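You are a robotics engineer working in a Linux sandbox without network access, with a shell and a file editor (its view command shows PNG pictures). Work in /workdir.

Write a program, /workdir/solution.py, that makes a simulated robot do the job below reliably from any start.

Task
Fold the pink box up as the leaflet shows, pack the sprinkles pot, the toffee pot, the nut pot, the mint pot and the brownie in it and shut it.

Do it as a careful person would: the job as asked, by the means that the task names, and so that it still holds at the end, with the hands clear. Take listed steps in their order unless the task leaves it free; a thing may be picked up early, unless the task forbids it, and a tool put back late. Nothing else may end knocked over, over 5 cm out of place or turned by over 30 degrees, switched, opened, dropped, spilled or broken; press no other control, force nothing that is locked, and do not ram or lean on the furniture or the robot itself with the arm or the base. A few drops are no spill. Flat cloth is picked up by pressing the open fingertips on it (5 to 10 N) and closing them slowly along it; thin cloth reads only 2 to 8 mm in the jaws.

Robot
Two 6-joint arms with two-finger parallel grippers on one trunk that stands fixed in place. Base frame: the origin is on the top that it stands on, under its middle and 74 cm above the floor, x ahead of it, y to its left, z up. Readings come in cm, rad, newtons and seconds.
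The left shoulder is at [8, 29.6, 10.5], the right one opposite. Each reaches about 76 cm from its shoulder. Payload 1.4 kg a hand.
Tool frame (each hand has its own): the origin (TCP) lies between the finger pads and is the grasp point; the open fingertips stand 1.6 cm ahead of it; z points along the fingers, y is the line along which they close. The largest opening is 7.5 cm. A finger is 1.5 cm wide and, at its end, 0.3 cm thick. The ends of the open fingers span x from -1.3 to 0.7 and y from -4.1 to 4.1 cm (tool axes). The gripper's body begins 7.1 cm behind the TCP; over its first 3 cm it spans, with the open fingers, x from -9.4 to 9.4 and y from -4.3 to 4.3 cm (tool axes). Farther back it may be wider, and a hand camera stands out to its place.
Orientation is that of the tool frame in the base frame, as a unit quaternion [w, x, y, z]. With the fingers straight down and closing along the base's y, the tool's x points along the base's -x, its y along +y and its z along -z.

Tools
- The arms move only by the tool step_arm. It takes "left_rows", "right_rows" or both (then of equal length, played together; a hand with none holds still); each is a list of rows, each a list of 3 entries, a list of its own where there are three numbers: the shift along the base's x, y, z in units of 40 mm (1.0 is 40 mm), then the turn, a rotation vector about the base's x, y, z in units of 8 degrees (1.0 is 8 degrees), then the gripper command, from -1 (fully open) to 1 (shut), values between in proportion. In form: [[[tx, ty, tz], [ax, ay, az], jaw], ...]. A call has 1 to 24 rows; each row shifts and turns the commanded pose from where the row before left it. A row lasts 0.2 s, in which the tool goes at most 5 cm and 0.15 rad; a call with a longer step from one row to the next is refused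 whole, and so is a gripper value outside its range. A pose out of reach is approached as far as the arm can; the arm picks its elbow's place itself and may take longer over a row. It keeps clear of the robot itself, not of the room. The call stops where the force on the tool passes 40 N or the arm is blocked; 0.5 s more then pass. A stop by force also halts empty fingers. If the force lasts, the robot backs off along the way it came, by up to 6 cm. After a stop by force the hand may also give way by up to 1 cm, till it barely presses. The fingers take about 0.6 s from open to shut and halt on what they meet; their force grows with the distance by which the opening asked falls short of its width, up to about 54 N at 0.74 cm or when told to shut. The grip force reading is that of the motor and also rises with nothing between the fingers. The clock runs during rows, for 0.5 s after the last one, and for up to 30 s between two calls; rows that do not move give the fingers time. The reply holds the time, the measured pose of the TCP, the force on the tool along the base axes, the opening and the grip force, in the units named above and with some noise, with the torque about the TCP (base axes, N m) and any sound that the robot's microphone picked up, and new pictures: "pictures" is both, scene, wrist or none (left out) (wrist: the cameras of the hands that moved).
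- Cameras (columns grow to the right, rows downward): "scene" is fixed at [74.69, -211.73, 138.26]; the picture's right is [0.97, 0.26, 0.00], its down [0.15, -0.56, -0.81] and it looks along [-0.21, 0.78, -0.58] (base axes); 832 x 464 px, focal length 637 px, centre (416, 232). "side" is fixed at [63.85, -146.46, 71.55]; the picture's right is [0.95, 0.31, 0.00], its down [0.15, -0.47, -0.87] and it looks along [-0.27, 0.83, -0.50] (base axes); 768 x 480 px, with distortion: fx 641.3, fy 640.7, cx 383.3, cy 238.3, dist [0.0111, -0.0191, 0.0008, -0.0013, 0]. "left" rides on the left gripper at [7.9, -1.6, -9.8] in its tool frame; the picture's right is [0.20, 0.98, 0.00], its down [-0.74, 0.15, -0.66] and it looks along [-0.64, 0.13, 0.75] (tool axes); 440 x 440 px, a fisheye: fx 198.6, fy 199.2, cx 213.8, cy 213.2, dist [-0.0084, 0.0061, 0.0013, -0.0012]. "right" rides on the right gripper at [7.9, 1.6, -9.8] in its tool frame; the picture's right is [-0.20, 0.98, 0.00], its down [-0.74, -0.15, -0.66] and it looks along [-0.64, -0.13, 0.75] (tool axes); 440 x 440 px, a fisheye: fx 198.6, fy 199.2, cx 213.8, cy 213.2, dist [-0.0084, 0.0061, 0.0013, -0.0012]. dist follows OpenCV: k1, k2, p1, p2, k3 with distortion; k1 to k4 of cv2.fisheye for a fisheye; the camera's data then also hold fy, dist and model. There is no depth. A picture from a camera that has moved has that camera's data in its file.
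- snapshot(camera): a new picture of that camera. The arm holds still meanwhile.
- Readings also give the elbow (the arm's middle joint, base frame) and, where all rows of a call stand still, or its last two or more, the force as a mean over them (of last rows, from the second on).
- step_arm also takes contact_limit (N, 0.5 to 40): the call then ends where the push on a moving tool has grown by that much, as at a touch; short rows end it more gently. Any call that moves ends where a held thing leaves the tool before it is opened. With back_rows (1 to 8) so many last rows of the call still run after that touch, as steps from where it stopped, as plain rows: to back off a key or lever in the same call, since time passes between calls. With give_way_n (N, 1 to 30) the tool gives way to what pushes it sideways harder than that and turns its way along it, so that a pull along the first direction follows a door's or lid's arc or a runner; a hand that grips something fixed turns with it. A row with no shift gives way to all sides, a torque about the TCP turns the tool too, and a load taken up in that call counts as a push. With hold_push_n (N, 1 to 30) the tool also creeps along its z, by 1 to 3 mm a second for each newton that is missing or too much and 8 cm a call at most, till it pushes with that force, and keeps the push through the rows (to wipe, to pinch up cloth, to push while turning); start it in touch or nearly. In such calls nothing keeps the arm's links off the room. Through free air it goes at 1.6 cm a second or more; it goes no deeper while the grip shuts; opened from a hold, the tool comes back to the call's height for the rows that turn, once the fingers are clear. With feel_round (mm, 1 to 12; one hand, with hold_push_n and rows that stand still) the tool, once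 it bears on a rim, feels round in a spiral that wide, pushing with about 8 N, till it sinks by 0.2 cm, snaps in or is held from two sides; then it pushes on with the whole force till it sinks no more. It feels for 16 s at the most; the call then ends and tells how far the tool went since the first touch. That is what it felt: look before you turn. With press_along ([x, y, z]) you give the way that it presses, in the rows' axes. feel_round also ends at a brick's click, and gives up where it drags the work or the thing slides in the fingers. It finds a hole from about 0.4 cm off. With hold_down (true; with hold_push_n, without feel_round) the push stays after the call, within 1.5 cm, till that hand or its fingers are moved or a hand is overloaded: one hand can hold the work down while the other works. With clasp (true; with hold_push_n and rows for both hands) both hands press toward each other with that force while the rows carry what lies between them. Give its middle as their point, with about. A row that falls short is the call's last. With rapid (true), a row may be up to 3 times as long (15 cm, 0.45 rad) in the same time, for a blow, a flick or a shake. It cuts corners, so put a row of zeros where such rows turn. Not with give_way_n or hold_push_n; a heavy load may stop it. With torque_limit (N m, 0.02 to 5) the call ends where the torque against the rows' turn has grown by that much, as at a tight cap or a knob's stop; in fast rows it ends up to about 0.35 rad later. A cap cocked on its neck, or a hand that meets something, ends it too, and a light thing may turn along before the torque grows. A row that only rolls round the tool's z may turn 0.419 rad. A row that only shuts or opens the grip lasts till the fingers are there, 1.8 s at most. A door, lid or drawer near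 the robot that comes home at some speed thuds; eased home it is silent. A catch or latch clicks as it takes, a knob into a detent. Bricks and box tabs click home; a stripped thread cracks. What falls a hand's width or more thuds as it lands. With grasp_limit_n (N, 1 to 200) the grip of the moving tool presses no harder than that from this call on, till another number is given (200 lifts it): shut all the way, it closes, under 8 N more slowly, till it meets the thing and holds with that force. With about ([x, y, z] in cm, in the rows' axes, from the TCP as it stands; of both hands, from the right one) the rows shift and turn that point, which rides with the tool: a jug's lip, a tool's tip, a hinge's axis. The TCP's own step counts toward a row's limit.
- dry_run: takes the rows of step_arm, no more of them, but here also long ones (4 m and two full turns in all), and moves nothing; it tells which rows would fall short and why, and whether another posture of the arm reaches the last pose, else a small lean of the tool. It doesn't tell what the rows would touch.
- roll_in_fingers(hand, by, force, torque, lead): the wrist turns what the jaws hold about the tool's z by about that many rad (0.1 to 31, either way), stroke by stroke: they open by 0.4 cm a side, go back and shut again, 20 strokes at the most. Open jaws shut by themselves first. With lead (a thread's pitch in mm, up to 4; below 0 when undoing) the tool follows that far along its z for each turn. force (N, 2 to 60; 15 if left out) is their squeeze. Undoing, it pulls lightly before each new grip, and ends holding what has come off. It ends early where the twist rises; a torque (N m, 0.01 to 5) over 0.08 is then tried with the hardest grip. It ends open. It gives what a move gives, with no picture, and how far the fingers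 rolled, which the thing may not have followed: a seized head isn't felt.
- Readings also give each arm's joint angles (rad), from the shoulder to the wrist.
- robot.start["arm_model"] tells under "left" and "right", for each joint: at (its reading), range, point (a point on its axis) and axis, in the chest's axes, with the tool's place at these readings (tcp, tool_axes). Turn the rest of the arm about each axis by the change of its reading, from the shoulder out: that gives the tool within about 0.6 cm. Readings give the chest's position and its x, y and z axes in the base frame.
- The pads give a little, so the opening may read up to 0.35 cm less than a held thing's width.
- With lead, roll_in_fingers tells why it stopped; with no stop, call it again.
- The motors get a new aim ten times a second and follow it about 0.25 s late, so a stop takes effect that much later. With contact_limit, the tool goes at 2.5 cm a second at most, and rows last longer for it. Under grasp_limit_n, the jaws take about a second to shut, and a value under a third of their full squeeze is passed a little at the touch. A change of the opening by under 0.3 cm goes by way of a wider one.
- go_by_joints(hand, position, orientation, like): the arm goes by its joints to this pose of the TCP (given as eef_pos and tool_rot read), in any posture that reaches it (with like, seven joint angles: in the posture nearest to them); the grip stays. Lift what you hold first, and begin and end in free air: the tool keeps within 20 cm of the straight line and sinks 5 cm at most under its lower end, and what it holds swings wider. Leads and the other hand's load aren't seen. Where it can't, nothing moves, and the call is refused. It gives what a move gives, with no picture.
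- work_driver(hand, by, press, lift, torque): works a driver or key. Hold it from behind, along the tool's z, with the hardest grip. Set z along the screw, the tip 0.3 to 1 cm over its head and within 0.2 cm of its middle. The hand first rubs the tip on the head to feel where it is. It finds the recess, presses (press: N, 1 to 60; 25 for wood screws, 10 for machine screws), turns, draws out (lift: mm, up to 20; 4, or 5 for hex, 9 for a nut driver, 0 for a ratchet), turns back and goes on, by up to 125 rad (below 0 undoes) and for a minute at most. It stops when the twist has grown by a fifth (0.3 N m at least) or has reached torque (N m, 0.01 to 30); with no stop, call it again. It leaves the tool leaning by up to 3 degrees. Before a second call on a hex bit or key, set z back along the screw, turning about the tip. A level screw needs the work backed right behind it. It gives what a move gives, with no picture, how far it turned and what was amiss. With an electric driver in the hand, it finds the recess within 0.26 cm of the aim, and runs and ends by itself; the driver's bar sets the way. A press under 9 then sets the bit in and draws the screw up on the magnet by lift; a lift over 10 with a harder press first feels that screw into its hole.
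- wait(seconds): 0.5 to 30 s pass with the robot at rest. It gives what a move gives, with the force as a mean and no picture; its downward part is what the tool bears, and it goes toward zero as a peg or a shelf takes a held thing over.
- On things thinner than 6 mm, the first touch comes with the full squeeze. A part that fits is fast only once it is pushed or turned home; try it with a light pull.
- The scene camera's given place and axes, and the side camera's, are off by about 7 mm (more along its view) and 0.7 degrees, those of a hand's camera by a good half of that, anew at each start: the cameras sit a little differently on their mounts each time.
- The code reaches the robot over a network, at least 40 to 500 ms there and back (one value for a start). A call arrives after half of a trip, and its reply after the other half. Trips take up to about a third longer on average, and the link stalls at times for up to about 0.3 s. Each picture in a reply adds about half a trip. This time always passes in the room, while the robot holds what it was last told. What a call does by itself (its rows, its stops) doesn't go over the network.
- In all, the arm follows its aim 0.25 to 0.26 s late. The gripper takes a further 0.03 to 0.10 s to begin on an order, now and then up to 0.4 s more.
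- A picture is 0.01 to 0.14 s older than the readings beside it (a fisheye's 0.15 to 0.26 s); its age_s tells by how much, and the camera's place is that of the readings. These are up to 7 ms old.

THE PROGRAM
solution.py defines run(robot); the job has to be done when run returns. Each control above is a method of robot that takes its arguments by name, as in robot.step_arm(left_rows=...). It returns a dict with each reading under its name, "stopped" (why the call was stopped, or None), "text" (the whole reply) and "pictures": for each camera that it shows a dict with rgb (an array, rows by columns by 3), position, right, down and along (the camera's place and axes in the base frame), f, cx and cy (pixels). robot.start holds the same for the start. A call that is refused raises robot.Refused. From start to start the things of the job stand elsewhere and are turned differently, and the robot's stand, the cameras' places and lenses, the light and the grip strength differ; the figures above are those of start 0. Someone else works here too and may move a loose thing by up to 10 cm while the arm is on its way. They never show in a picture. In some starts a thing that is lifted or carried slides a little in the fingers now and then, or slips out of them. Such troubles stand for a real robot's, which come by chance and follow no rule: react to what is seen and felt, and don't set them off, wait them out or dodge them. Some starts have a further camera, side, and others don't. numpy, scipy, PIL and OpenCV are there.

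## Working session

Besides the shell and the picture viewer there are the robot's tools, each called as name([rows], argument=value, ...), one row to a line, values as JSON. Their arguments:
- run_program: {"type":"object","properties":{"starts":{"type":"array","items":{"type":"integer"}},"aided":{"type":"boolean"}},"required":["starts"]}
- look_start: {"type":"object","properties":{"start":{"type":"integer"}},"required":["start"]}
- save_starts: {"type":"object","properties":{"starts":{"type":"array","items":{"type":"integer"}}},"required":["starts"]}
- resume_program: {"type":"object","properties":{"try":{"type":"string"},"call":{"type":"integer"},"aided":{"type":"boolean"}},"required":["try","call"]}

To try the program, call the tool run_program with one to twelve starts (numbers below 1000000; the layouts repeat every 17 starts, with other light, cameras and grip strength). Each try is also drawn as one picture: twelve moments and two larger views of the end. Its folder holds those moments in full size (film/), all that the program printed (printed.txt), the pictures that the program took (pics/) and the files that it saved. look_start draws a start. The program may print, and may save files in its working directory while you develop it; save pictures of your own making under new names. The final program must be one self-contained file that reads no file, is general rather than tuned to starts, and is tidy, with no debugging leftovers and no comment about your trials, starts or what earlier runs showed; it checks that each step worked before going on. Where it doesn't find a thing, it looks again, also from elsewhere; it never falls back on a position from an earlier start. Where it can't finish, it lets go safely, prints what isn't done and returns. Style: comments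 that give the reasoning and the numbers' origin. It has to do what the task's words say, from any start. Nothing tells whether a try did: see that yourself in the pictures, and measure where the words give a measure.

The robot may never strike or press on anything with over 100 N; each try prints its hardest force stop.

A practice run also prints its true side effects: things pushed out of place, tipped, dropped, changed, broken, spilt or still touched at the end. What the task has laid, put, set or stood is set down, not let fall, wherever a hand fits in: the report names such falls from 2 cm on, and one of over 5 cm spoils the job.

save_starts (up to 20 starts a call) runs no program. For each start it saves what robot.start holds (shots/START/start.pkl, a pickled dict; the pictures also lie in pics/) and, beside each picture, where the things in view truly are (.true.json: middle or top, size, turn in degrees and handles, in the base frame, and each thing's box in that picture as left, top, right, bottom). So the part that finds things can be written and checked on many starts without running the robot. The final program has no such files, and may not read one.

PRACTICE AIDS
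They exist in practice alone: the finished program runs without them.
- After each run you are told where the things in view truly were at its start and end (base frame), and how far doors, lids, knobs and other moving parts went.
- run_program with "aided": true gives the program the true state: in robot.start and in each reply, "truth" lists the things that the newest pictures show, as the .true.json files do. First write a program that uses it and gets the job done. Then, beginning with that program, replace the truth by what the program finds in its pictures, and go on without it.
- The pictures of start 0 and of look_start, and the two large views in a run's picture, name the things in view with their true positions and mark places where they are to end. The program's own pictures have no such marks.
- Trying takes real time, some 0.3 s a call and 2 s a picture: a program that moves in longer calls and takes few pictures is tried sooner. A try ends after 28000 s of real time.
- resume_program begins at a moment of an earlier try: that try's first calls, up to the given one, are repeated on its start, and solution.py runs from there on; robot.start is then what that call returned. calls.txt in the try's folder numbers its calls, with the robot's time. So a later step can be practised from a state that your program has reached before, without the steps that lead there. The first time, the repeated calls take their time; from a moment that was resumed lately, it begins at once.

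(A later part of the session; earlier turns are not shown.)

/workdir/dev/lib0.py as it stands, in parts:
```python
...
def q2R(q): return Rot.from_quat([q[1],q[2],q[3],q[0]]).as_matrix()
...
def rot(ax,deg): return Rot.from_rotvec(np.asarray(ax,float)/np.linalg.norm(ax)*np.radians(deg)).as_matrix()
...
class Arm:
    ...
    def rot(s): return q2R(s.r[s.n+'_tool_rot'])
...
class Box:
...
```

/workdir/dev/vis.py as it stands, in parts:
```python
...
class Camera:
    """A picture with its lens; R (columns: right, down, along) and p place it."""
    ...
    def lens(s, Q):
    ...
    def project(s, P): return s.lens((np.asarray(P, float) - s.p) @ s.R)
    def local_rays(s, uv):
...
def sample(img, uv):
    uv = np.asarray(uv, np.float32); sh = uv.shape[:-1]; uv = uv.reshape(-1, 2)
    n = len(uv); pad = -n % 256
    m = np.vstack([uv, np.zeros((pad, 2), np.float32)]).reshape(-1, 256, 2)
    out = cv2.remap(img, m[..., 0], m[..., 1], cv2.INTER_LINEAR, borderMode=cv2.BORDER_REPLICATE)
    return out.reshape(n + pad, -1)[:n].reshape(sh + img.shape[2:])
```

View /workdir/pics/m.png

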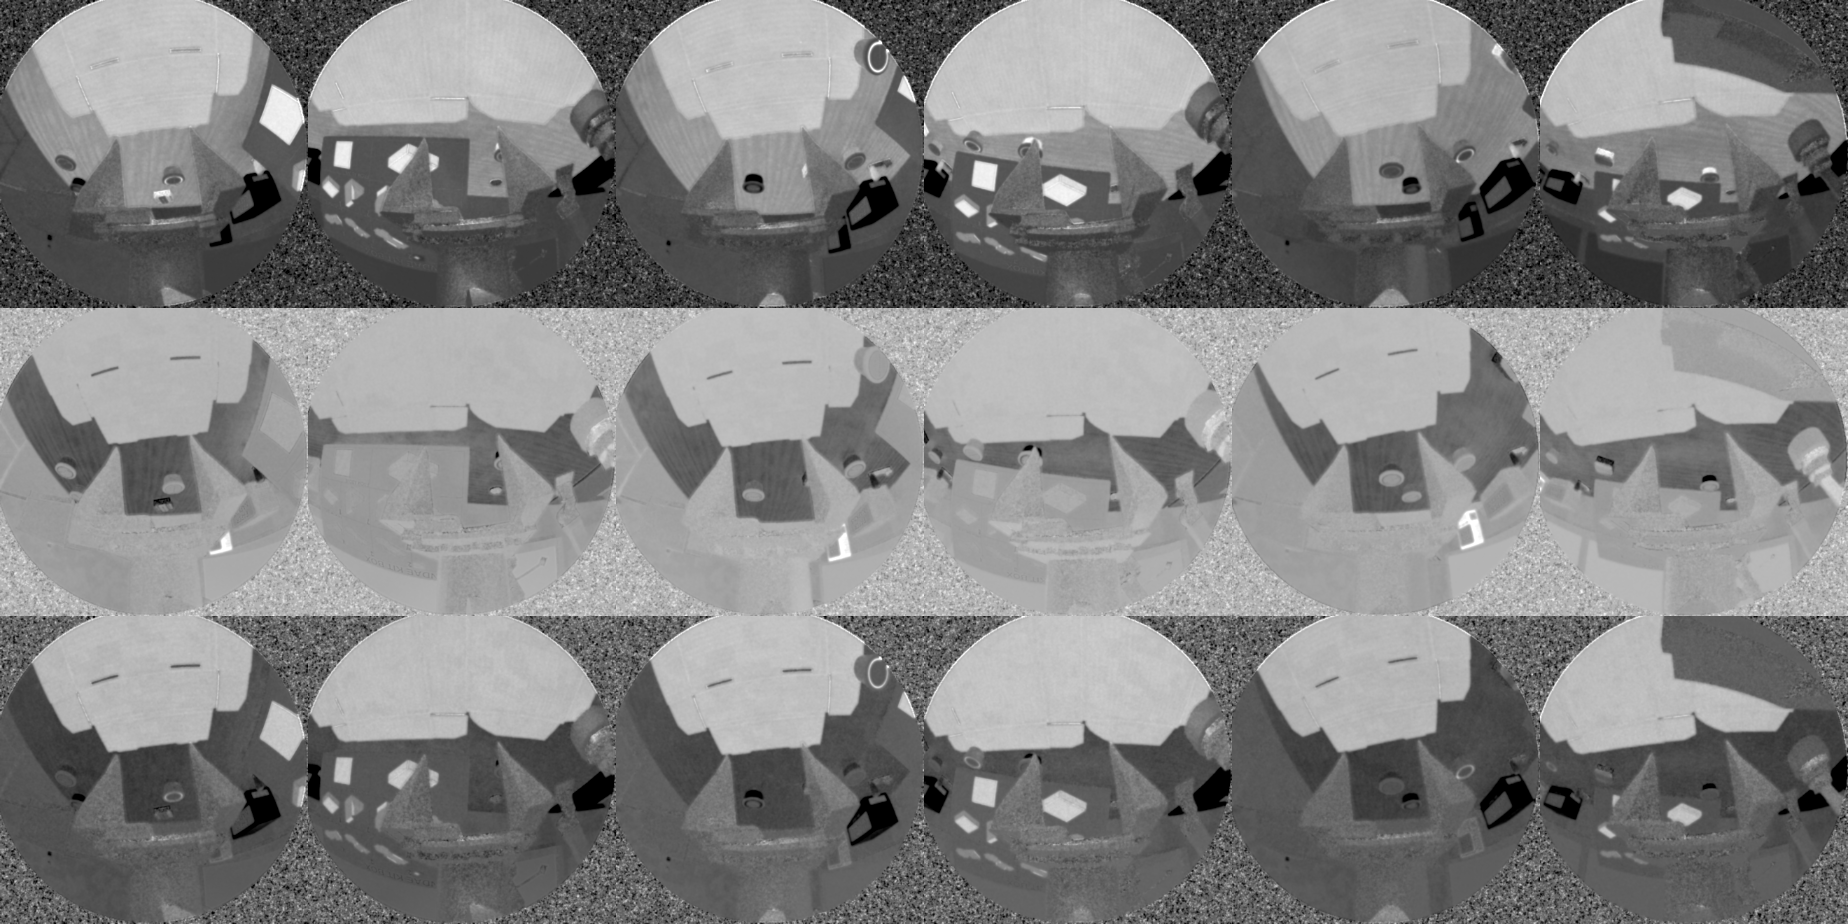

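```bash
cd /workdir && cat > dev/card.py <<'E'
# ---------------------------------------------------------------- the blank
# Box frame: origin on the table under the middle of the base, +y toward the lid, z up.
CARD = 0.3
def make_panels():
    """name -> (parent, point on the crease, direction from the crease to the free edge, outline)."""
    def both(half): return half + [(-x, y) for x, y in half[::-1]]
    P = {'base': (None, None, None, both([(8.65, -9.15), (8.65, 9.15)])),
         'front': ('base', (0, -9.15), (0, -1), both([(8.65, -14.27), (8.65, -9.15)])),
         'top': ('front', (0, -14.27), (0, -1), both([(8.1, -14.94), (8.1, -14.27)])),
         'inner': ('top', (0, -14.94), (0, -1), both([(3.2, -19.75), (3.2, -20.0), (6.2, -20.0), (6.2, -19.75), (8.1, -19.75), (8.1, -14.94)])),
         'back': ('base', (0, 9.15), (0, 1), both([(8.65, 9.15), (8.65, 14.28)])),
         'lid': ('back', (0, 14.28), (0, 1), both([(8.25, 14.28), (8.25, 31.6)])),
         'flap': ('lid', (0, 31.6), (0, 1), both([(7.9, 31.6), (7.0, 35.8)]))}
    for s, n in ((-1, 'L'), (1, 'R')):
        def m(points): return [(s * x, y) for x, y in points]
        P['side' + n] = ('base', (s * 8.65, 0), (s, 0), m([(8.65, -8.8), (13.8, -8.8), (13.8, 8.8), (8.65, 8.8)]))
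        for e, w in ((-1, 'earF'), (1, 'earB')):
            P[w + n] = ('side' + n, (0, e * 8.8), (0, e), m([(8.95, e * 8.8), (13.6, e * 8.8), (13.6, e * 12.6), (12.8, e * 14.4), (8.95, e * 14.4)]))
        P['wing' + n] = ('lid', (s * 8.25, 0), (s, 0), m([(8.25, 14.7), (9.0, 14.9), (10.8, 16.5), (12.4, 19.2), (12.4, 28.8), (8.25, 30.8)]))
    return P
PANELS = make_panels()
NAMES = list(PANELS)
SLOTS = [[(s * 3.0, -8.75), (s * 6.45, -8.75), (s * 6.45, -8.25), (s * 3.0, -8.25)] for s in (-1, 1)]
GRID, CORNER = 20, np.array([-15.0, -21.0])
def make_map():
    ids = np.full((58 * GRID, 30 * GRID), -1, np.int16)
    for i, poly in [(i, PANELS[n][3]) for i, n in enumerate(NAMES)] + [(-1, q) for q in SLOTS]:
        cv2.fillPoly(ids, [np.round((np.array(poly) - CORNER) * GRID).astype(np.int32)], i)
    return ids
ID_MAP = make_map()
def panel_at(xy):
    ij = np.round(np.clip((np.asarray(xy) - CORNER) * GRID, 0, np.array(ID_MAP.shape[::-1]) - 1)).astype(int)
    return ID_MAP[ij[..., 1], ij[..., 0]]
def make_edges(step=0.45):
    """Points along every outline: panel, place, outward normal, kind (0 cut, 1 crease, 2 slit)."""
    out = []
    for i, poly, hole in [(i, PANELS[n][3], False) for i, n in enumerate(NAMES)] + [(0, q, True) for q in SLOTS]:
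        poly = np.array(poly, float); nxt = np.roll(poly, -1, 0)
        turn = np.sign(np.sum(poly[:, 0] * nxt[:, 1] - poly[:, 1] * nxt[:, 0])) * (-1 if hole else 1)
        for a, b in zip(poly, nxt):
            L = np.linalg.norm(b - a)
            if L < 0.4: continue
            n = turn * np.array([b[1] - a[1], a[0] - b[0]]) / L; k = max(1, int(L / step))
            for t in (np.arange(k) + 0.5) / k:
                q = a + (b - a) * t; j = panel_at(q + 0.1 * n)
                if j >= 0:
                    if PANELS[NAMES[j]][0] == NAMES[i] and 'top' not in (NAMES[i], NAMES[j]): out.append([i, *q, *n, 1])
                else: out.append([i, *q, *n, 0])
    out = np.array(out)
    return out[:, 0].astype(int), out[:, 1:3], out[:, 3:5], out[:, 5].astype(int)
E_PANEL, E_XY, E_NORMAL, E_KIND = make_edges()
def axis_of(name):
    _, at, out, _ = PANELS[name]
    return np.array([*at, CARD / 2]), np.array([out[1], -out[0], 0.0])
def placements(angles):
    """Rotation and shift of each panel (flat place -> box frame) for these crease angles in degrees."""
    Rs, ts = [np.eye(3)], [np.zeros(3)]
    for name in NAMES[1:]:
        k = NAMES.index(PANELS[name][0]); at, ax = axis_of(name); H = rot(ax, angles.get(name, 0.0))
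        Rs.append(Rs[k] @ H); ts.append(Rs[k] @ (at - H @ at) + ts[k])
    return np.array(Rs), np.array(ts)
def first_hit(Rs, ts, eye, d):
    """Distance along the rays d to the nearest card face, and its panel (-1: none)."""
    o = np.einsum('kji,kj->ki', Rs, eye - ts); dl = np.einsum('kji,nj->kni', Rs, d)
    dz = np.where(np.abs(dl[..., 2]) < 1e-6, 1e-6, dl[..., 2]); best = np.full(dz.shape, np.inf)
    for face in (0.0, CARD / 2, CARD):
        t = (face - o[:, 2:3]) / dz
        hit = (t > 0) & (panel_at(o[:, None, :2] + t[..., None] * dl[..., :2]) == np.arange(len(Rs))[:, None])
        best = np.where(hit, np.minimum(best, t), best)
    t = best.min(0)
    return t, np.where(np.isfinite(t), best.argmin(0), -1)
def descendants(name):
    out = [name]
    for n in NAMES:
        if PANELS[n][0] in out: out.append(n)
    return [NAMES.index(n) for n in out]
class View(Camera):
    def __init__(s, pic, blocked=None):
        super().__init__(pic)
        im = s.rgb.astype(np.float32); h, w = im.shape[:2]
        s.light = cv2.GaussianBlur(im.mean(2), (0, 0), 0.7)
        s.pink = cv2.GaussianBlur(im[..., 0] + im[..., 2] - 2 * im[..., 1], (0, 0), 0.8)
        s.open = np.zeros((h, w), np.uint8)
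        if s.model == 'fisheye': cv2.circle(s.open, tuple(np.round(s.c).astype(int)), 214, 1, -1)
        else: s.open[:] = 1
        s.open[:2] = s.open[-2:] = 0; s.open[:, :2] = s.open[:, -2:] = 0
        for poly in blocked or []: cv2.fillPoly(s.open, [np.round(poly).astype(np.int32)], 0)
        s.open = s.open.astype(np.float32)
def edge_points(view, R, p, angles):
    """The model's edges as the camera (R, p in the box frame) would see them."""
    Rs, ts = placements(angles); Rk, tk = Rs[E_PANEL], ts[E_PANEL]
    eye = np.einsum('nji,nj->ni', Rk, p - tk); above = eye[:, 2] > CARD / 2
    # Where the cut face itself shows, the outline is that of the far side of the card.
    facing = (np.sum((eye[:, :2] - E_XY) * E_NORMAL, 1) > 0) & (E_KIND == 0)
    flat = np.column_stack([E_XY, np.where(above ^ facing, CARD, 0.0)])
    P = np.einsum('nij,nj->ni', Rk, flat) + tk
    along = np.einsum('nij,nj->ni', Rk[:, :, :2], E_NORMAL[:, ::-1] * [-1, 1])
    mid = np.einsum('nij,nj->ni', Rk, np.column_stack([E_XY - 0.3 * E_NORMAL, np.full(len(P), CARD / 2)])) + tk
    uv = view.lens((P - p) @ R); tang = view.lens((P + 0.1 * along - p) @ R) - uv
    size = np.linalg.norm(tang, axis=1) + 1e-9
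    n = tang[:, ::-1] * [-1, 1] / size[:, None]
    n *= np.where(np.sum(n * (view.lens((mid - p) @ R) - uv), 1) > 0, -1, 1)[:, None]
    dist = np.linalg.norm(P - p, axis=1)
    seen = (sample(view.open, uv) > 0.99) & (((P - p) @ R)[:, 2] > 0.2 * dist) & (size > 0.12)
    k = np.flatnonzero(seen)
    near, who = first_hit(Rs, ts, p, view.local_rays(uv[k] - 1.0 * n[k]) @ R.T)
    far, behind = first_hit(Rs, ts, p, view.local_rays(uv[k] + 1.5 * n[k]) @ R.T)
    ok = (who == E_PANEL[k]) & ((E_KIND[k] == 1) | (far > dist[k] + 0.2))
    k, behind = k[ok], behind[ok]
    return dict(k=k, P=P[k], uv=uv[k], n=n[k], behind=behind, Rs=Rs, ts=ts, dist=dist[k])
def search(view, e, reach, fine):
    """Offset along each normal to the best edge in the picture, and its weight."""
    step = 0.5 if reach < 6 else 1.0; s = np.arange(-reach - 3, reach + 3 + 1e-6, step); m = int(round(3 / step))
    uv = e['uv'][:, None] + s[None, :, None] * e['n'][:, None]
    pink, light, free = sample(view.pink, uv), sample(view.light, uv), sample(view.open, uv)
    def at(a, d): d = int(round(d / step)); return a[:, m + d:a.shape[1] - m + d]
    free = np.minimum(at(free, -2), at(free, 2)) > 0.99
    inside = at(light, -2) + 8
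    kind = E_KIND[e['k']]; cut = (kind == 0) & (e['behind'] < 0)
    score = np.zeros_like(inside)
    score[cut] = ((at(pink, -1) - at(pink, 1)) / np.maximum(at(pink, -3), 15) * (at(pink, -2) / inside > 0.18) * (at(pink, 3) < 0.7 * at(pink, -3)))[cut] / 0.5
    if fine:
        both = (at(pink, -2) / inside > 0.18) & (at(pink, 2) / (at(light, 2) + 8) > 0.18)
        crease = kind == 1; over = (kind == 0) & ~cut
        score[crease] = ((at(light, -3) + at(light, 3) - 2 * at(light, 0)) / inside * both)[crease] / 0.12
        score[over] = (np.abs(at(light, -1) - at(light, 1)) / inside * both)[over] / 0.08
    score *= free; off = s[m:len(s) - m]
    i = np.argmax(np.minimum(score, 1.5) * (1 - 0.3 * (off / reach) ** 2) + 0.01 * score, 1); row = np.arange(len(i))
    i = np.clip(i, 1, len(off) - 2)
    for _ in range(3): i = np.clip(i + (score[row, i + 1] > score[row, i]) - (score[row, i - 1] > score[row, i]), 1, len(off) - 2)
    a, b, c = score[row, i - 1], score[row, i], score[row, i + 1]
    good = (b > 0.4) & (b >= a) & (b >= c)
    return off[i] + step * 0.5 * (a - c) / np.minimum(a - 2 * b + c, -1e-6) * good, np.where(good, np.minimum(b, 1), 0) * np.where(cut, 1, 0.6)
def fit_card(view, R, p, angles, free=None, spread=(1.5, 4.0), reaches=(30, 22, 14, 8, 5, 3, 2.5)):
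    """Camera pose in the box frame and the free crease angles (name -> spread) that lay the model on the picture."""
    angles = dict(angles); free = free or {}; names = list(free)
    sigma = np.array([np.radians(spread[1])] * 3 + [spread[0]] * 3 + [np.radians(free[n]) for n in names]); x = np.zeros(len(sigma))
    for reach in reaches:
        e = edge_points(view, R, p, angles)
        if len(e['k']) < 8: return None
        d, w = search(view, e, reach, reach < 6)
        Q = (e['P'] - p) @ R
        G = np.stack([np.sum((view.lens(Q + 0.01 * a) - e['uv']) * e['n'], 1) / 0.01 for a in np.eye(3)], 1) @ R.T
        cols = [np.cross(G, e['P'] - p), -G]
        for n in names:
            k = NAMES.index(n); at, ax = axis_of(n)
            move = np.cross(e['Rs'][k] @ ax, e['P'] - e['Rs'][k] @ at - e['ts'][k])
            cols.append((np.sum(G * move, 1) * np.isin(E_PANEL[e['k']], descendants(n)))[:, None])
        J = np.hstack(cols); dx = np.zeros(len(x)); noise = max(reach / 8, 0.5)
        for wide in (6, 3, 2, 1.5, 1.2, 1.2):
            W = w / (1 + ((d - J @ dx) / (noise * wide)) ** 2) ** 2 / (2 * noise) ** 2
            A = J.T @ (J * W[:, None]) + np.diag(sigma ** -2.0)
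            dx = np.linalg.solve(A, J.T @ (W * d) - x / sigma ** 2)
        x += dx; R = Rot.from_rotvec(dx[:3]).as_matrix() @ R; p = p + dx[3:6]
        for n, a in zip(names, dx[6:]): angles[n] = angles.get(n, 0.0) + math.degrees(a)
    res = d - J @ dx; hit = (w > 0) & (np.abs(res) < 1.2)
    return dict(R=R, p=p, angles=angles, e=e, res=res, hit=hit, w=w, cov=np.linalg.inv(A), J=J)
def hand_outline(hand, opening, view, tool_R, tool_p, grow=0.45):
    """Picture polygons that the hand itself covers."""
    out = []
    def px(P): return view.project(np.array(P, float) @ tool_R.T + tool_p)
    for s in (-1, 1):
        h = opening / 2; pts = []
        for z, x0, x1, t in ((1.6 + grow, -1.3, 0.7, 0.3), (-1, -2.8, 1.0, 1.2), (-4, -5, 1.4, 2.2), (-7, -6, 1.8, 3.2)):
            pts += [(x, s * y, z) for x in (x0 - grow, x1 + grow) for y in (h - grow, h + t + grow)]
        out.append(cv2.convexHull(px(pts).astype(np.float32))[:, 0])
    out.append(np.array([(110, 285), (335, 275), (335, 350), (300, 440), (170, 440), (110, 345)]))
    return out
E
cat > dev/dbg.py <<'E'
def draw_fit(view,f,k=2):
    im=cv2.resize(view.rgb[...,::-1],None,fx=k,fy=k,interpolation=cv2.INTER_CUBIC).copy()
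    m=cv2.resize(view.open,None,fx=k,fy=k)<0.5
    im[m]=(im[m]*0.7+[50,0,0]).astype(np.uint8)
    if f:
        e=edge_points(view,f['R'],f['p'],f['angles']); hit=set(f['e']['k'][f['hit']])
        for uv,i in zip(e['uv'],e['k']):
            cv2.circle(im,tuple(np.round((uv+.5)*k*16-8).astype(int)),14,(0,255,0) if i in hit else (0,0,255),-1,cv2.LINE_AA,4)
    return im
def grid(ims,cols):
    ims=list(ims)
    while len(ims)%cols: ims.append(ims[0]*0)
    return np.vstack([np.hstack(ims[i:i+cols]) for i in range(0,len(ims),cols)])
E
cat > dev/t1.py <<'E'
import pickle,sys
for f in 'lib0 kin vis card dbg'.split(): exec(open(f'dev/{f}.py').read())
out=[]
for f in ['runs/013_start9/log.pkl','runs/013_start16/log.pkl','runs/013_start8/log.pkl']:
    log=pickle.load(open(f,'rb')); b=Box(log[0]); ims=[]; fs=[]
    for r in log[1:]:
        pic=r['pictures']['right']; c=Camera(pic); tR=q2R(r['right_tool_rot']); tp=np.array(r['right_eef_pos'])
        v=View(pic,hand_outline('right',r['right_opening'],c,tR,tp))
        t=time.time(); F=fit_card(v,b.R.T@v.R,b.R.T@(v.p-b.c),{})
        dR=np.degrees(Rot.from_matrix(b.R@F['R']@v.R.T).as_rotvec()); dp=b.R@F['p']+b.c-v.p
        print(len(F['hit']),F['hit'].sum(),F['res'][F['hit']].std().round(2),dp,dR,np.sqrt(np.diag(F['cov']))[3:6],round(time.time()-t,2))
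        ims.append(draw_fit(v,F,1.4)); fs.append((v,F,r))
    out.append((log[0],b,fs))
    if 'start9' in f: cv2.imwrite('pics/m.png',grid([ims[i] for i in (0,2,6,7,12,16)],3))
pickle.dump(out,open('pics/fits.pkl','wb'))
E
python3 dev/t1.py
```

```text
379 345 0.31 [-1.27 -0.39 -0.02] [-0.97 -1.61  3.48] [0.12 0.05 0.03] 0.12
290 246 0.38 [-1.19 -0.2   0.11] [-0.99 -1.01  2.58] [0.11 0.08 0.03] 0.08
239 208 0.42 [-1.1  -0.21  0.1 ] [-0.97 -0.7   2.64] [0.11 0.07 0.03] 0.06
296 240 0.29 [-0.98 -0.36  0.08] [-1.33 -0.64  2.26] [0.19 0.14 0.07] 0.1
416 350 0.3 [-1.22 -0.43  0.01] [-0.96 -2.11  2.84] [0.11 0.05 0.05] 0.11
453 396 0.36 [-0.99 -0.47 -0.1 ] [-0.85 -2.35  2.51] [0.08 0.04 0.04] 0.13
459 395 0.34 [-0.75 -0.56 -0.1 ] [-0.4  -2.49  2.73] [0.08 0.04 0.04] 0.13
377 317 0.36 [-0.09 -0.45  0.02] [-0.55 -3.12  1.99] [0.11 0.04 0.05] 0.11
441 380 0.34 [-0.25 -0.45  0.17] [ 0.18 -1.64  3.19] [0.09 0.05 0.04] 0.13
376 330 0.37 [-0.94  0.14  0.31] [ 0.19 -0.84  2.64] [0.02 0.04 0.05] 0.11
278 227 0.37 [-1.36 -0.25 -0.37] [-2.13 -2.39  2.2 ] [0.05 0.06 0.05] 0.1
416 348 0.42 [-1.23  0.83  0.16] [-1.27 -1.56  3.29] [0.07 0.05 0.04] 0.13
376 305 0.49 [-0.95  1.1   0.12] [-1.46 -0.77  2.87] [0.06 0.04 0.05] 0.11
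250 187 0.48 [-1.17  1.05 -0.19] [-1.87  0.15  1.56] [0.07 0.04 0.07] 0.1
288 247 0.38 [-1.29 -0.31 -0.57] [-2.37 -1.12  2.05] [0.04 0.1  0.05] 0.11
184 167 0.35 [-0.98 -0.07  0.27] [-0.34 -0.64  2.68] [0.06 0.08 0.05] 0.08
248 197 0.45 [-0.34 -0.45  0.51] [-1.6  -1.13  2.62] [0.08 0.05 0.06] 0.09
374 334 0.3 [-1.17 -0.29 -0.08] [-1.3  -1.65  3.18] [0.12 0.05 0.03] 0.12
388 332 0.32 [-0.65 -0.89  0.32] [0.23 2.04 6.71] [0.12 0.06 0.03] 0.13
297 251 0.36 [-0.66  0.36  0.41] [0.78 3.12 3.83] [0.11 0.08 0.03] 0.12
251 200 0.39 [-0.38  0.27  0.44] [0.47 2.63 3.85] [0.12 0.08 0.04] 0.08
301 236 0.33 [ 0.07 -0.26 -0.16] [-0.41  3.49  4.79] [0.19 0.14 0.07] 0.11
424 367 0.35 [-0.27 -0.7   0.06] [-1.71  1.26  4.56] [0.11 0.05 0.05] 0.14
433 371 0.36 [ 0.03 -0.45  0.2 ] [-1.64  1.57  2.45] [0.09 0.04 0.04] 0.14
478 407 0.37 [ 0.27 -0.88  0.12] [-2.01  1.31  2.35] [0.08 0.04 0.04] 0.14
380 302 0.34 [ 0.38 -0.61  0.18] [-2.97  0.54  1.77] [0.12 0.04 0.05] 0.12
442 363 0.32 [ 0.43 -0.4   0.24] [0.84 2.12 5.68] [0.1  0.05 0.04] 0.14
371 320 0.38 [-0.32 -0.54  0.7 ] [0.17 5.02 4.37] [0.02 0.03 0.06] 0.13
274 225 0.39 [-0.29 -0.06 -0.41] [-3.92  2.27  3.38] [0.05 0.06 0.04] 0.1
427 351 0.44 [-0.33  0.89  0.06] [0.95 0.79 5.29] [0.07 0.06 0.04] 0.13
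408 333 0.46 [-0.91  1.34 -0.3 ] [1.14 3.42 7.08] [0.06 0.04 0.05] 0.13
248 188 0.47 [-0.59  0.81 -1.2 ] [0.09 5.57 3.98] [0.06 0.04 0.06] 0.08
278 217 0.38 [ 0.37  0.56 -0.13] [-0.15  0.09  1.6 ] [0.05 0.09 0.05] 0.1
190 157 0.4 [-0.85  0.38  0.4 ] [2.19 2.12 4.5 ] [0.07 0.17 0.06] 0.09
268 219 0.48 [-0.08  0.09  0.42] [-1.74  2.16  2.04] [0.08 0.05 0.05] 0.1
388 324 0.3 [-0.16 -0.32  0.12] [-0.26  1.67  5.53] [0.12 0.06 0.03] 0.12
386 340 0.33 [-0.35 -0.47  0.27] [-0.37 -0.26  0.87] [0.12 0.06 0.03] 0.14
297 252 0.36 [-0.29  0.67  0.42] [ 0.57  0.17 -2.1 ] [0.12 0.08 0.04] 0.12
252 199 0.41 [-0.11  0.52  0.44] [ 0.13  0.02 -2.09] [0.11 0.08 0.03] 0.1
289 230 0.32 [ 0.41 -0.05  0.35] [ 1.22 -0.77 -1.93] [0.21 0.14 0.08] 0.11
421 337 0.36 [ 0.14 -0.08  0.32] [-1.13 -1.56 -1.53] [0.12 0.05 0.06] 0.13
443 282 0.34 [0.03 0.72 0.28] [-0.57 -0.97 -3.97] [0.11 0.07 0.08] 0.14
472 297 0.5 [-0.42  0.39 -0.1 ] [-0.6  -1.62 -2.45] [0.11 0.07 0.08] 0.14
381 284 0.43 [-1.14  0.54  0.06] [-0.28 -1.23 -4.34] [0.12 0.06 0.08] 0.11
442 378 0.35 [-0.53  0.48 -0.06] [ 1.24 -1.9  -0.23] [0.09 0.05 0.04] 0.14
369 318 0.4 [-0.07  0.37  0.31] [ 1.34 -1.04 -0.05] [0.02 0.04 0.07] 0.11
282 239 0.35 [0.03 0.2  0.44] [-2.33  1.41 -2.65] [0.05 0.07 0.05] 0.11
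422 341 0.42 [0.09 0.17 0.38] [-0.19 -1.92  0.2 ] [0.07 0.06 0.04] 0.13
396 324 0.54 [-0.22 -0.09  0.37] [ 0.18  0.06 -0.64] [0.07 0.04 0.05] 0.11
257 209 0.5 [-0.27 -0.05  0.46] [ 2.13  1.2  -1.81] [0.07 0.04 0.06] 0.09
283 240 0.42 [0.38 0.12 0.37] [ 0.45  0.54 -3.57] [0.05 0.09 0.06] 0.07
201 159 0.37 [-0.48  0.72  0.08] [ 2.43 -3.24 -0.67] [0.07 0.12 0.06] 0.07
244 186 0.48 [-0.87  0.74  0.32] [-1.36 -1.21 -4.29] [0.08 0.05 0.05] 0.11
385 332 0.32 [ 0.16 -0.1  -0.05] [-1.21 -1.01  0.29] [0.11 0.06 0.03] 0.13
```

View /workdir/pics/m.png

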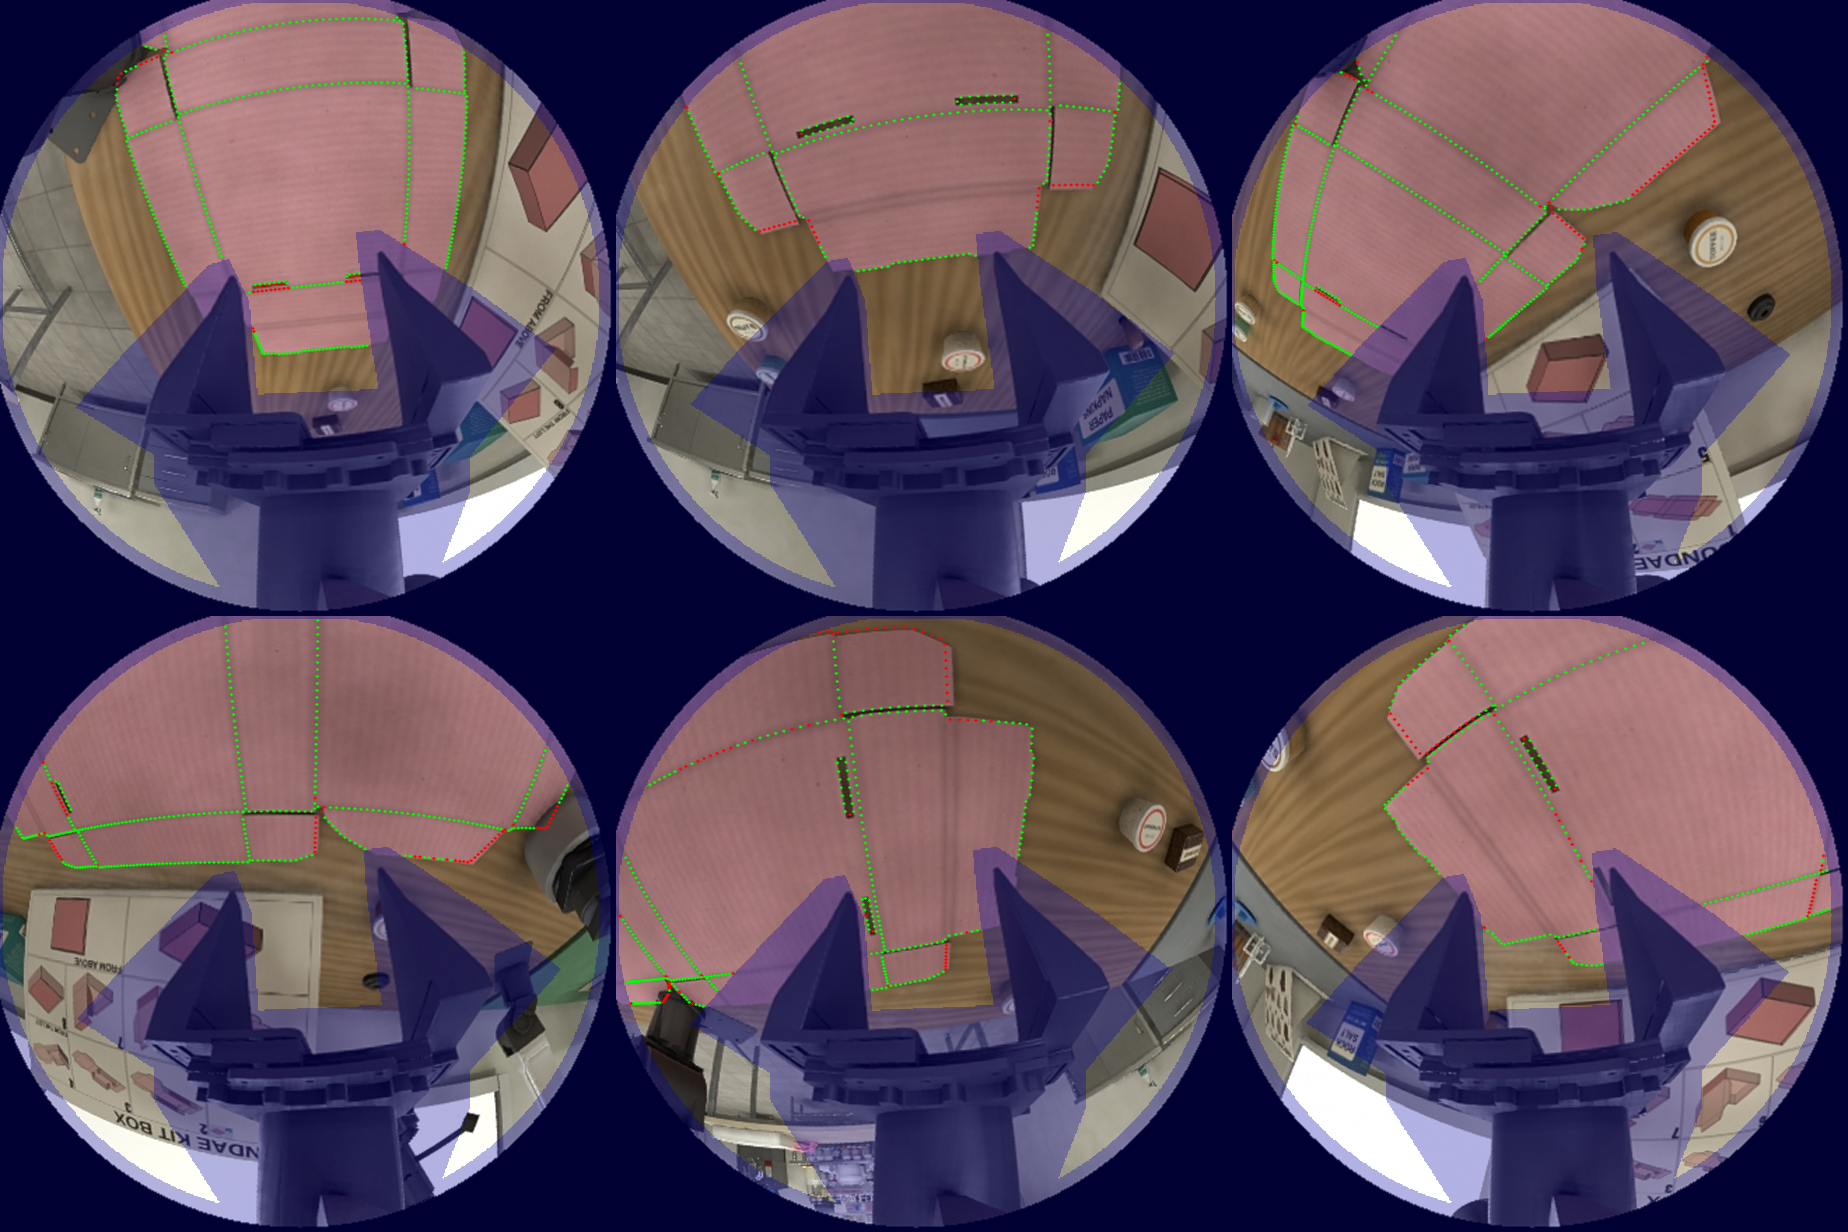

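```bash
cd /workdir && cat > dev/t2.py <<'E'
import pickle,sys
for f in 'lib0 kin vis card dbg'.split(): exec(open(f'dev/{f}.py').read())
out=pickle.load(open('pics/fits.pkl','rb'))
k=40
Xb,Yb=np.meshgrid(np.arange(-1,15,1/k),np.arange(37,-21,-1/k)); acc=0; ws=0
for s,b,fs in out:
  for v,F,r in fs:
    for sg in (1,-1):
        P=np.stack([sg*Xb,Yb,0*Xb+0.2],-1); Q=(P-F['p'])@F['R']; uv=v.lens(Q).astype(np.float32)
        d=np.linalg.norm(Q,axis=-1); w=(F['p'][2]/d)**6/d**3*cv2.remap(v.open,uv[...,0],uv[...,1],1)*(Q[...,2]>0)
        im=cv2.remap(v.rgb,uv[...,0],uv[...,1],cv2.INTER_CUBIC).astype(np.float32)
        if sg<0: w=w*(Yb<5)
        w=w*((im.max(2)-im.min(2))>12)
        acc=acc+im*w[...,None]; ws=ws+w
im=(acc/(ws[...,None]+1e-30)*1.3).clip(0,255).astype(np.uint8)[...,::-1].copy()
def px(p): return (int(round((p[0]+1)*k)),int(round((37-p[1])*k)))
for n,p in PANELS.items():
    for q in p[3]: cv2.circle(im,px(q),2,(0,255,0),-1)
for q in SLOTS[1]: cv2.circle(im,px(q),2,(0,255,0),-1)
for x in range(0,15):
  for y in range(-20,37):
    cv2.circle(im,px((x,y)),1,(255,255,255),-1)
    if x==0: cv2.putText(im,str(y),px((-.9,y)),0,.4,(255,255,255))
    if y%6==0: cv2.putText(im,str(x),px((x,y)),0,.4,(255,255,255))
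a=im[0:25*k]; b=np.vstack([im[20*k:30*k],im[43*k:58*k]])
cv2.imwrite('pics/m.png',np.hstack([a,b]))
E
python3 dev/t2.py
```

```text
(no output)
```

View /workdir/pics/m.png

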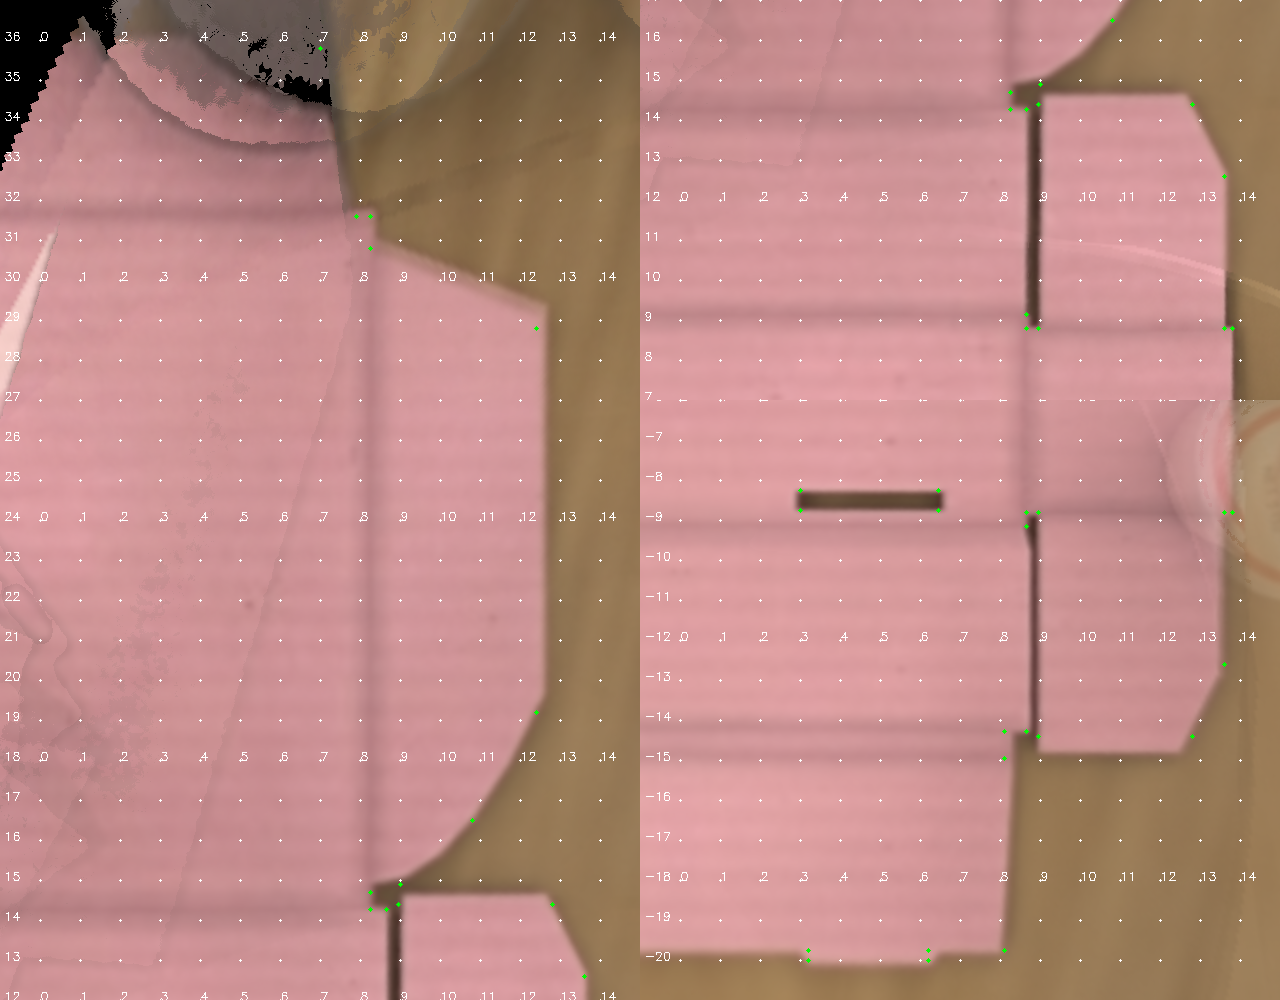

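```bash
cd /workdir && python3 - <<'E'
s=open('dev/card.py').read()
s=s.replace("both([(8.1, -14.94), (8.1, -14.27)])","both([(8.3, -14.94), (8.35, -14.27)])")
s=s.replace("both([(3.2, -19.75), (3.2, -20.0), (6.2, -20.0), (6.2, -19.75), (8.1, -19.75), (8.1, -14.94)])","both([(3.05, -19.8), (3.1, -20.1), (6.3, -20.1), (6.35, -19.8), (8.05, -19.8), (8.3, -14.94)])")
s=s.replace("both([(7.9, 31.6), (7.0, 35.8)])","both([(7.75, 31.6), (7.0, 35.8)])")
s=s.replace("(13.6, e * 12.6), (12.8, e * 14.4), (8.95, e * 14.4)","(13.6, e * 12.75), (12.65, e * 14.7), (8.95, e * 14.7)")
s=s.replace("[(8.25, 14.7), (9.0, 14.9), (10.8, 16.5), (12.4, 19.2), (12.4, 28.8), (8.25, 30.8)]","[(8.25, 14.85), (9.0, 15.0), (10.0, 15.65), (10.8, 16.5), (11.8, 18.0), (12.6, 19.6), (12.6, 29.3), (8.25, 31.0)]")
s=s.replace("[(s * 3.0, -8.75), (s * 6.45, -8.75), (s * 6.45, -8.25), (s * 3.0, -8.25)]","[(s * 2.92, -8.73), (s * 6.53, -8.73), (s * 6.53, -8.28), (s * 2.92, -8.28)]")
open('dev/card.py','w').write(s)
E
python3 dev/t1.py > /dev/null; cat > dev/t3.py <<'E'
import pickle,sys,collections
for f in 'lib0 kin vis card dbg'.split(): exec(open(f'dev/{f}.py').read())
out=pickle.load(open('pics/fits.pkl','rb'))
D=collections.defaultdict(list)
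for s,b,fs in out:
  for v,F,r in fs:
    e=F['e']; k=e['k']; n3=np.column_stack([E_NORMAL[k],0*k])
    g=np.sum((v.lens((e['P']+0.01*n3-F['p'])@F['R'])-v.lens((e['P']-F['p'])@F['R']))*e['n'],1)/0.01
    for i,kk in enumerate(k):
        if F['w'][i]>0 and g[i]>5: D[(NAMES[E_PANEL[kk]],tuple(E_NORMAL[kk].round(2)+0),E_KIND[kk],round(float(E_XY[kk]@E_NORMAL[kk]),2))].append(F['res'][i]/g[i])
for key in sorted(D):
    if len(D[key])>25: print(key[0],np.array(key[1]),key[2],key[3],len(D[key]),np.median(D[key]).round(3),np.std(D[key]).round(2))
E
python3 dev/t3.py
```

```text
back [-1.  0.] 0 8.65 210 -0.01 0.04
back [0. 1.] 0 14.28 28 0.061 0.06
back [0. 1.] 1 14.28 684 -0.007 0.06
back [1. 0.] 0 8.65 266 0.003 0.04
base [-1.  0.] 0 2.92 33 0.011 0.04
base [-1.  0.] 0 8.65 49 -0.048 0.06
base [-1.  0.] 1 8.65 1202 -0.005 0.04
base [ 0. -1.] 0 8.28 454 -0.011 0.05
base [ 0. -1.] 1 9.15 853 0.004 0.06
base [0. 1.] 0 -8.73 292 -0.056 0.11
base [0. 1.] 1 9.15 1118 0.0 0.04
base [1. 0.] 0 2.92 31 0.0 0.09
base [1. 0.] 0 8.65 50 -0.021 0.07
base [1. 0.] 1 8.65 1369 -0.012 0.04
earBL [-1.  0.] 0 13.6 90 0.02 0.06
earBL [0. 1.] 0 14.7 73 -0.078 0.07
earBR [-1.  0.] 0 -8.95 189 -0.17 0.06
earBR [0. 1.] 0 14.7 125 -0.044 0.05
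earBR [0.9  0.44] 0 17.81 73 -0.02 0.05
earBR [1. 0.] 0 13.6 189 0.029 0.05
earFL [-1.  0.] 0 13.6 119 -0.022 0.03
earFL [-0.9  -0.44] 0 17.81 36 -0.009 0.02
earFL [ 0. -1.] 0 14.7 143 0.109 0.04
earFL [1. 0.] 0 -8.95 60 -0.146 0.07
earFR [-1.  0.] 0 -8.95 154 -0.094 0.1
earFR [ 0. -1.] 0 14.7 144 0.1 0.04
earFR [ 0.9  -0.44] 0 17.81 75 -0.043 0.07
earFR [1. 0.] 0 13.6 161 -0.034 0.06
front [-1.  0.] 0 8.65 295 -0.009 0.06
front [ 0. -1.] 0 14.27 35 0.046 0.05
front [1. 0.] 0 8.65 273 0.012 0.06
inner [-1.   -0.05] 0 9.06 238 0.052 0.06
inner [ 0. -1.] 0 19.8 175 0.004 0.05
inner [ 0. -1.] 0 20.1 118 -0.007 0.07
inner [ 1.   -0.05] 0 9.06 258 0.027 0.06
lid [-1.  0.] 1 8.25 132 -0.057 0.05
lid [0. 1.] 1 31.6 35 -0.007 0.02
lid [1. 0.] 1 8.25 367 -0.008 0.04
sideL [-1.  0.] 0 13.8 846 -0.002 0.03
sideL [ 0. -1.] 1 8.8 254 -0.052 0.05
sideL [0. 1.] 1 8.8 223 0.026 0.05
sideR [ 0. -1.] 1 8.8 237 -0.043 0.06
sideR [0. 1.] 1 8.8 248 0.031 0.06
sideR [1. 0.] 0 13.8 939 -0.006 0.05
top [-1.   -0.07] 0 9.39 30 0.019 0.08
top [ 1.   -0.07] 0 9.39 28 0.042 0.04
wingL [-0.83 -0.55] 0 -0.17 26 -0.021 0.07
wingL [-0.73 -0.69] 0 -3.44 26 -0.036 0.12
wingR [0.36 0.93] 0 31.88 60 0.024 0.02
wingR [ 0.54 -0.84] 0 -7.67 32 0.009 0.04
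wingR [ 0.73 -0.69] 0 -3.44 30 0.005 0.02
wingR [ 0.83 -0.55] 0 -0.17 60 -0.01 0.02
wingR [ 0.89 -0.45] 0 2.5 39 -0.022 0.05
wingR [1. 0.] 0 12.6 169 0.009 0.03
```

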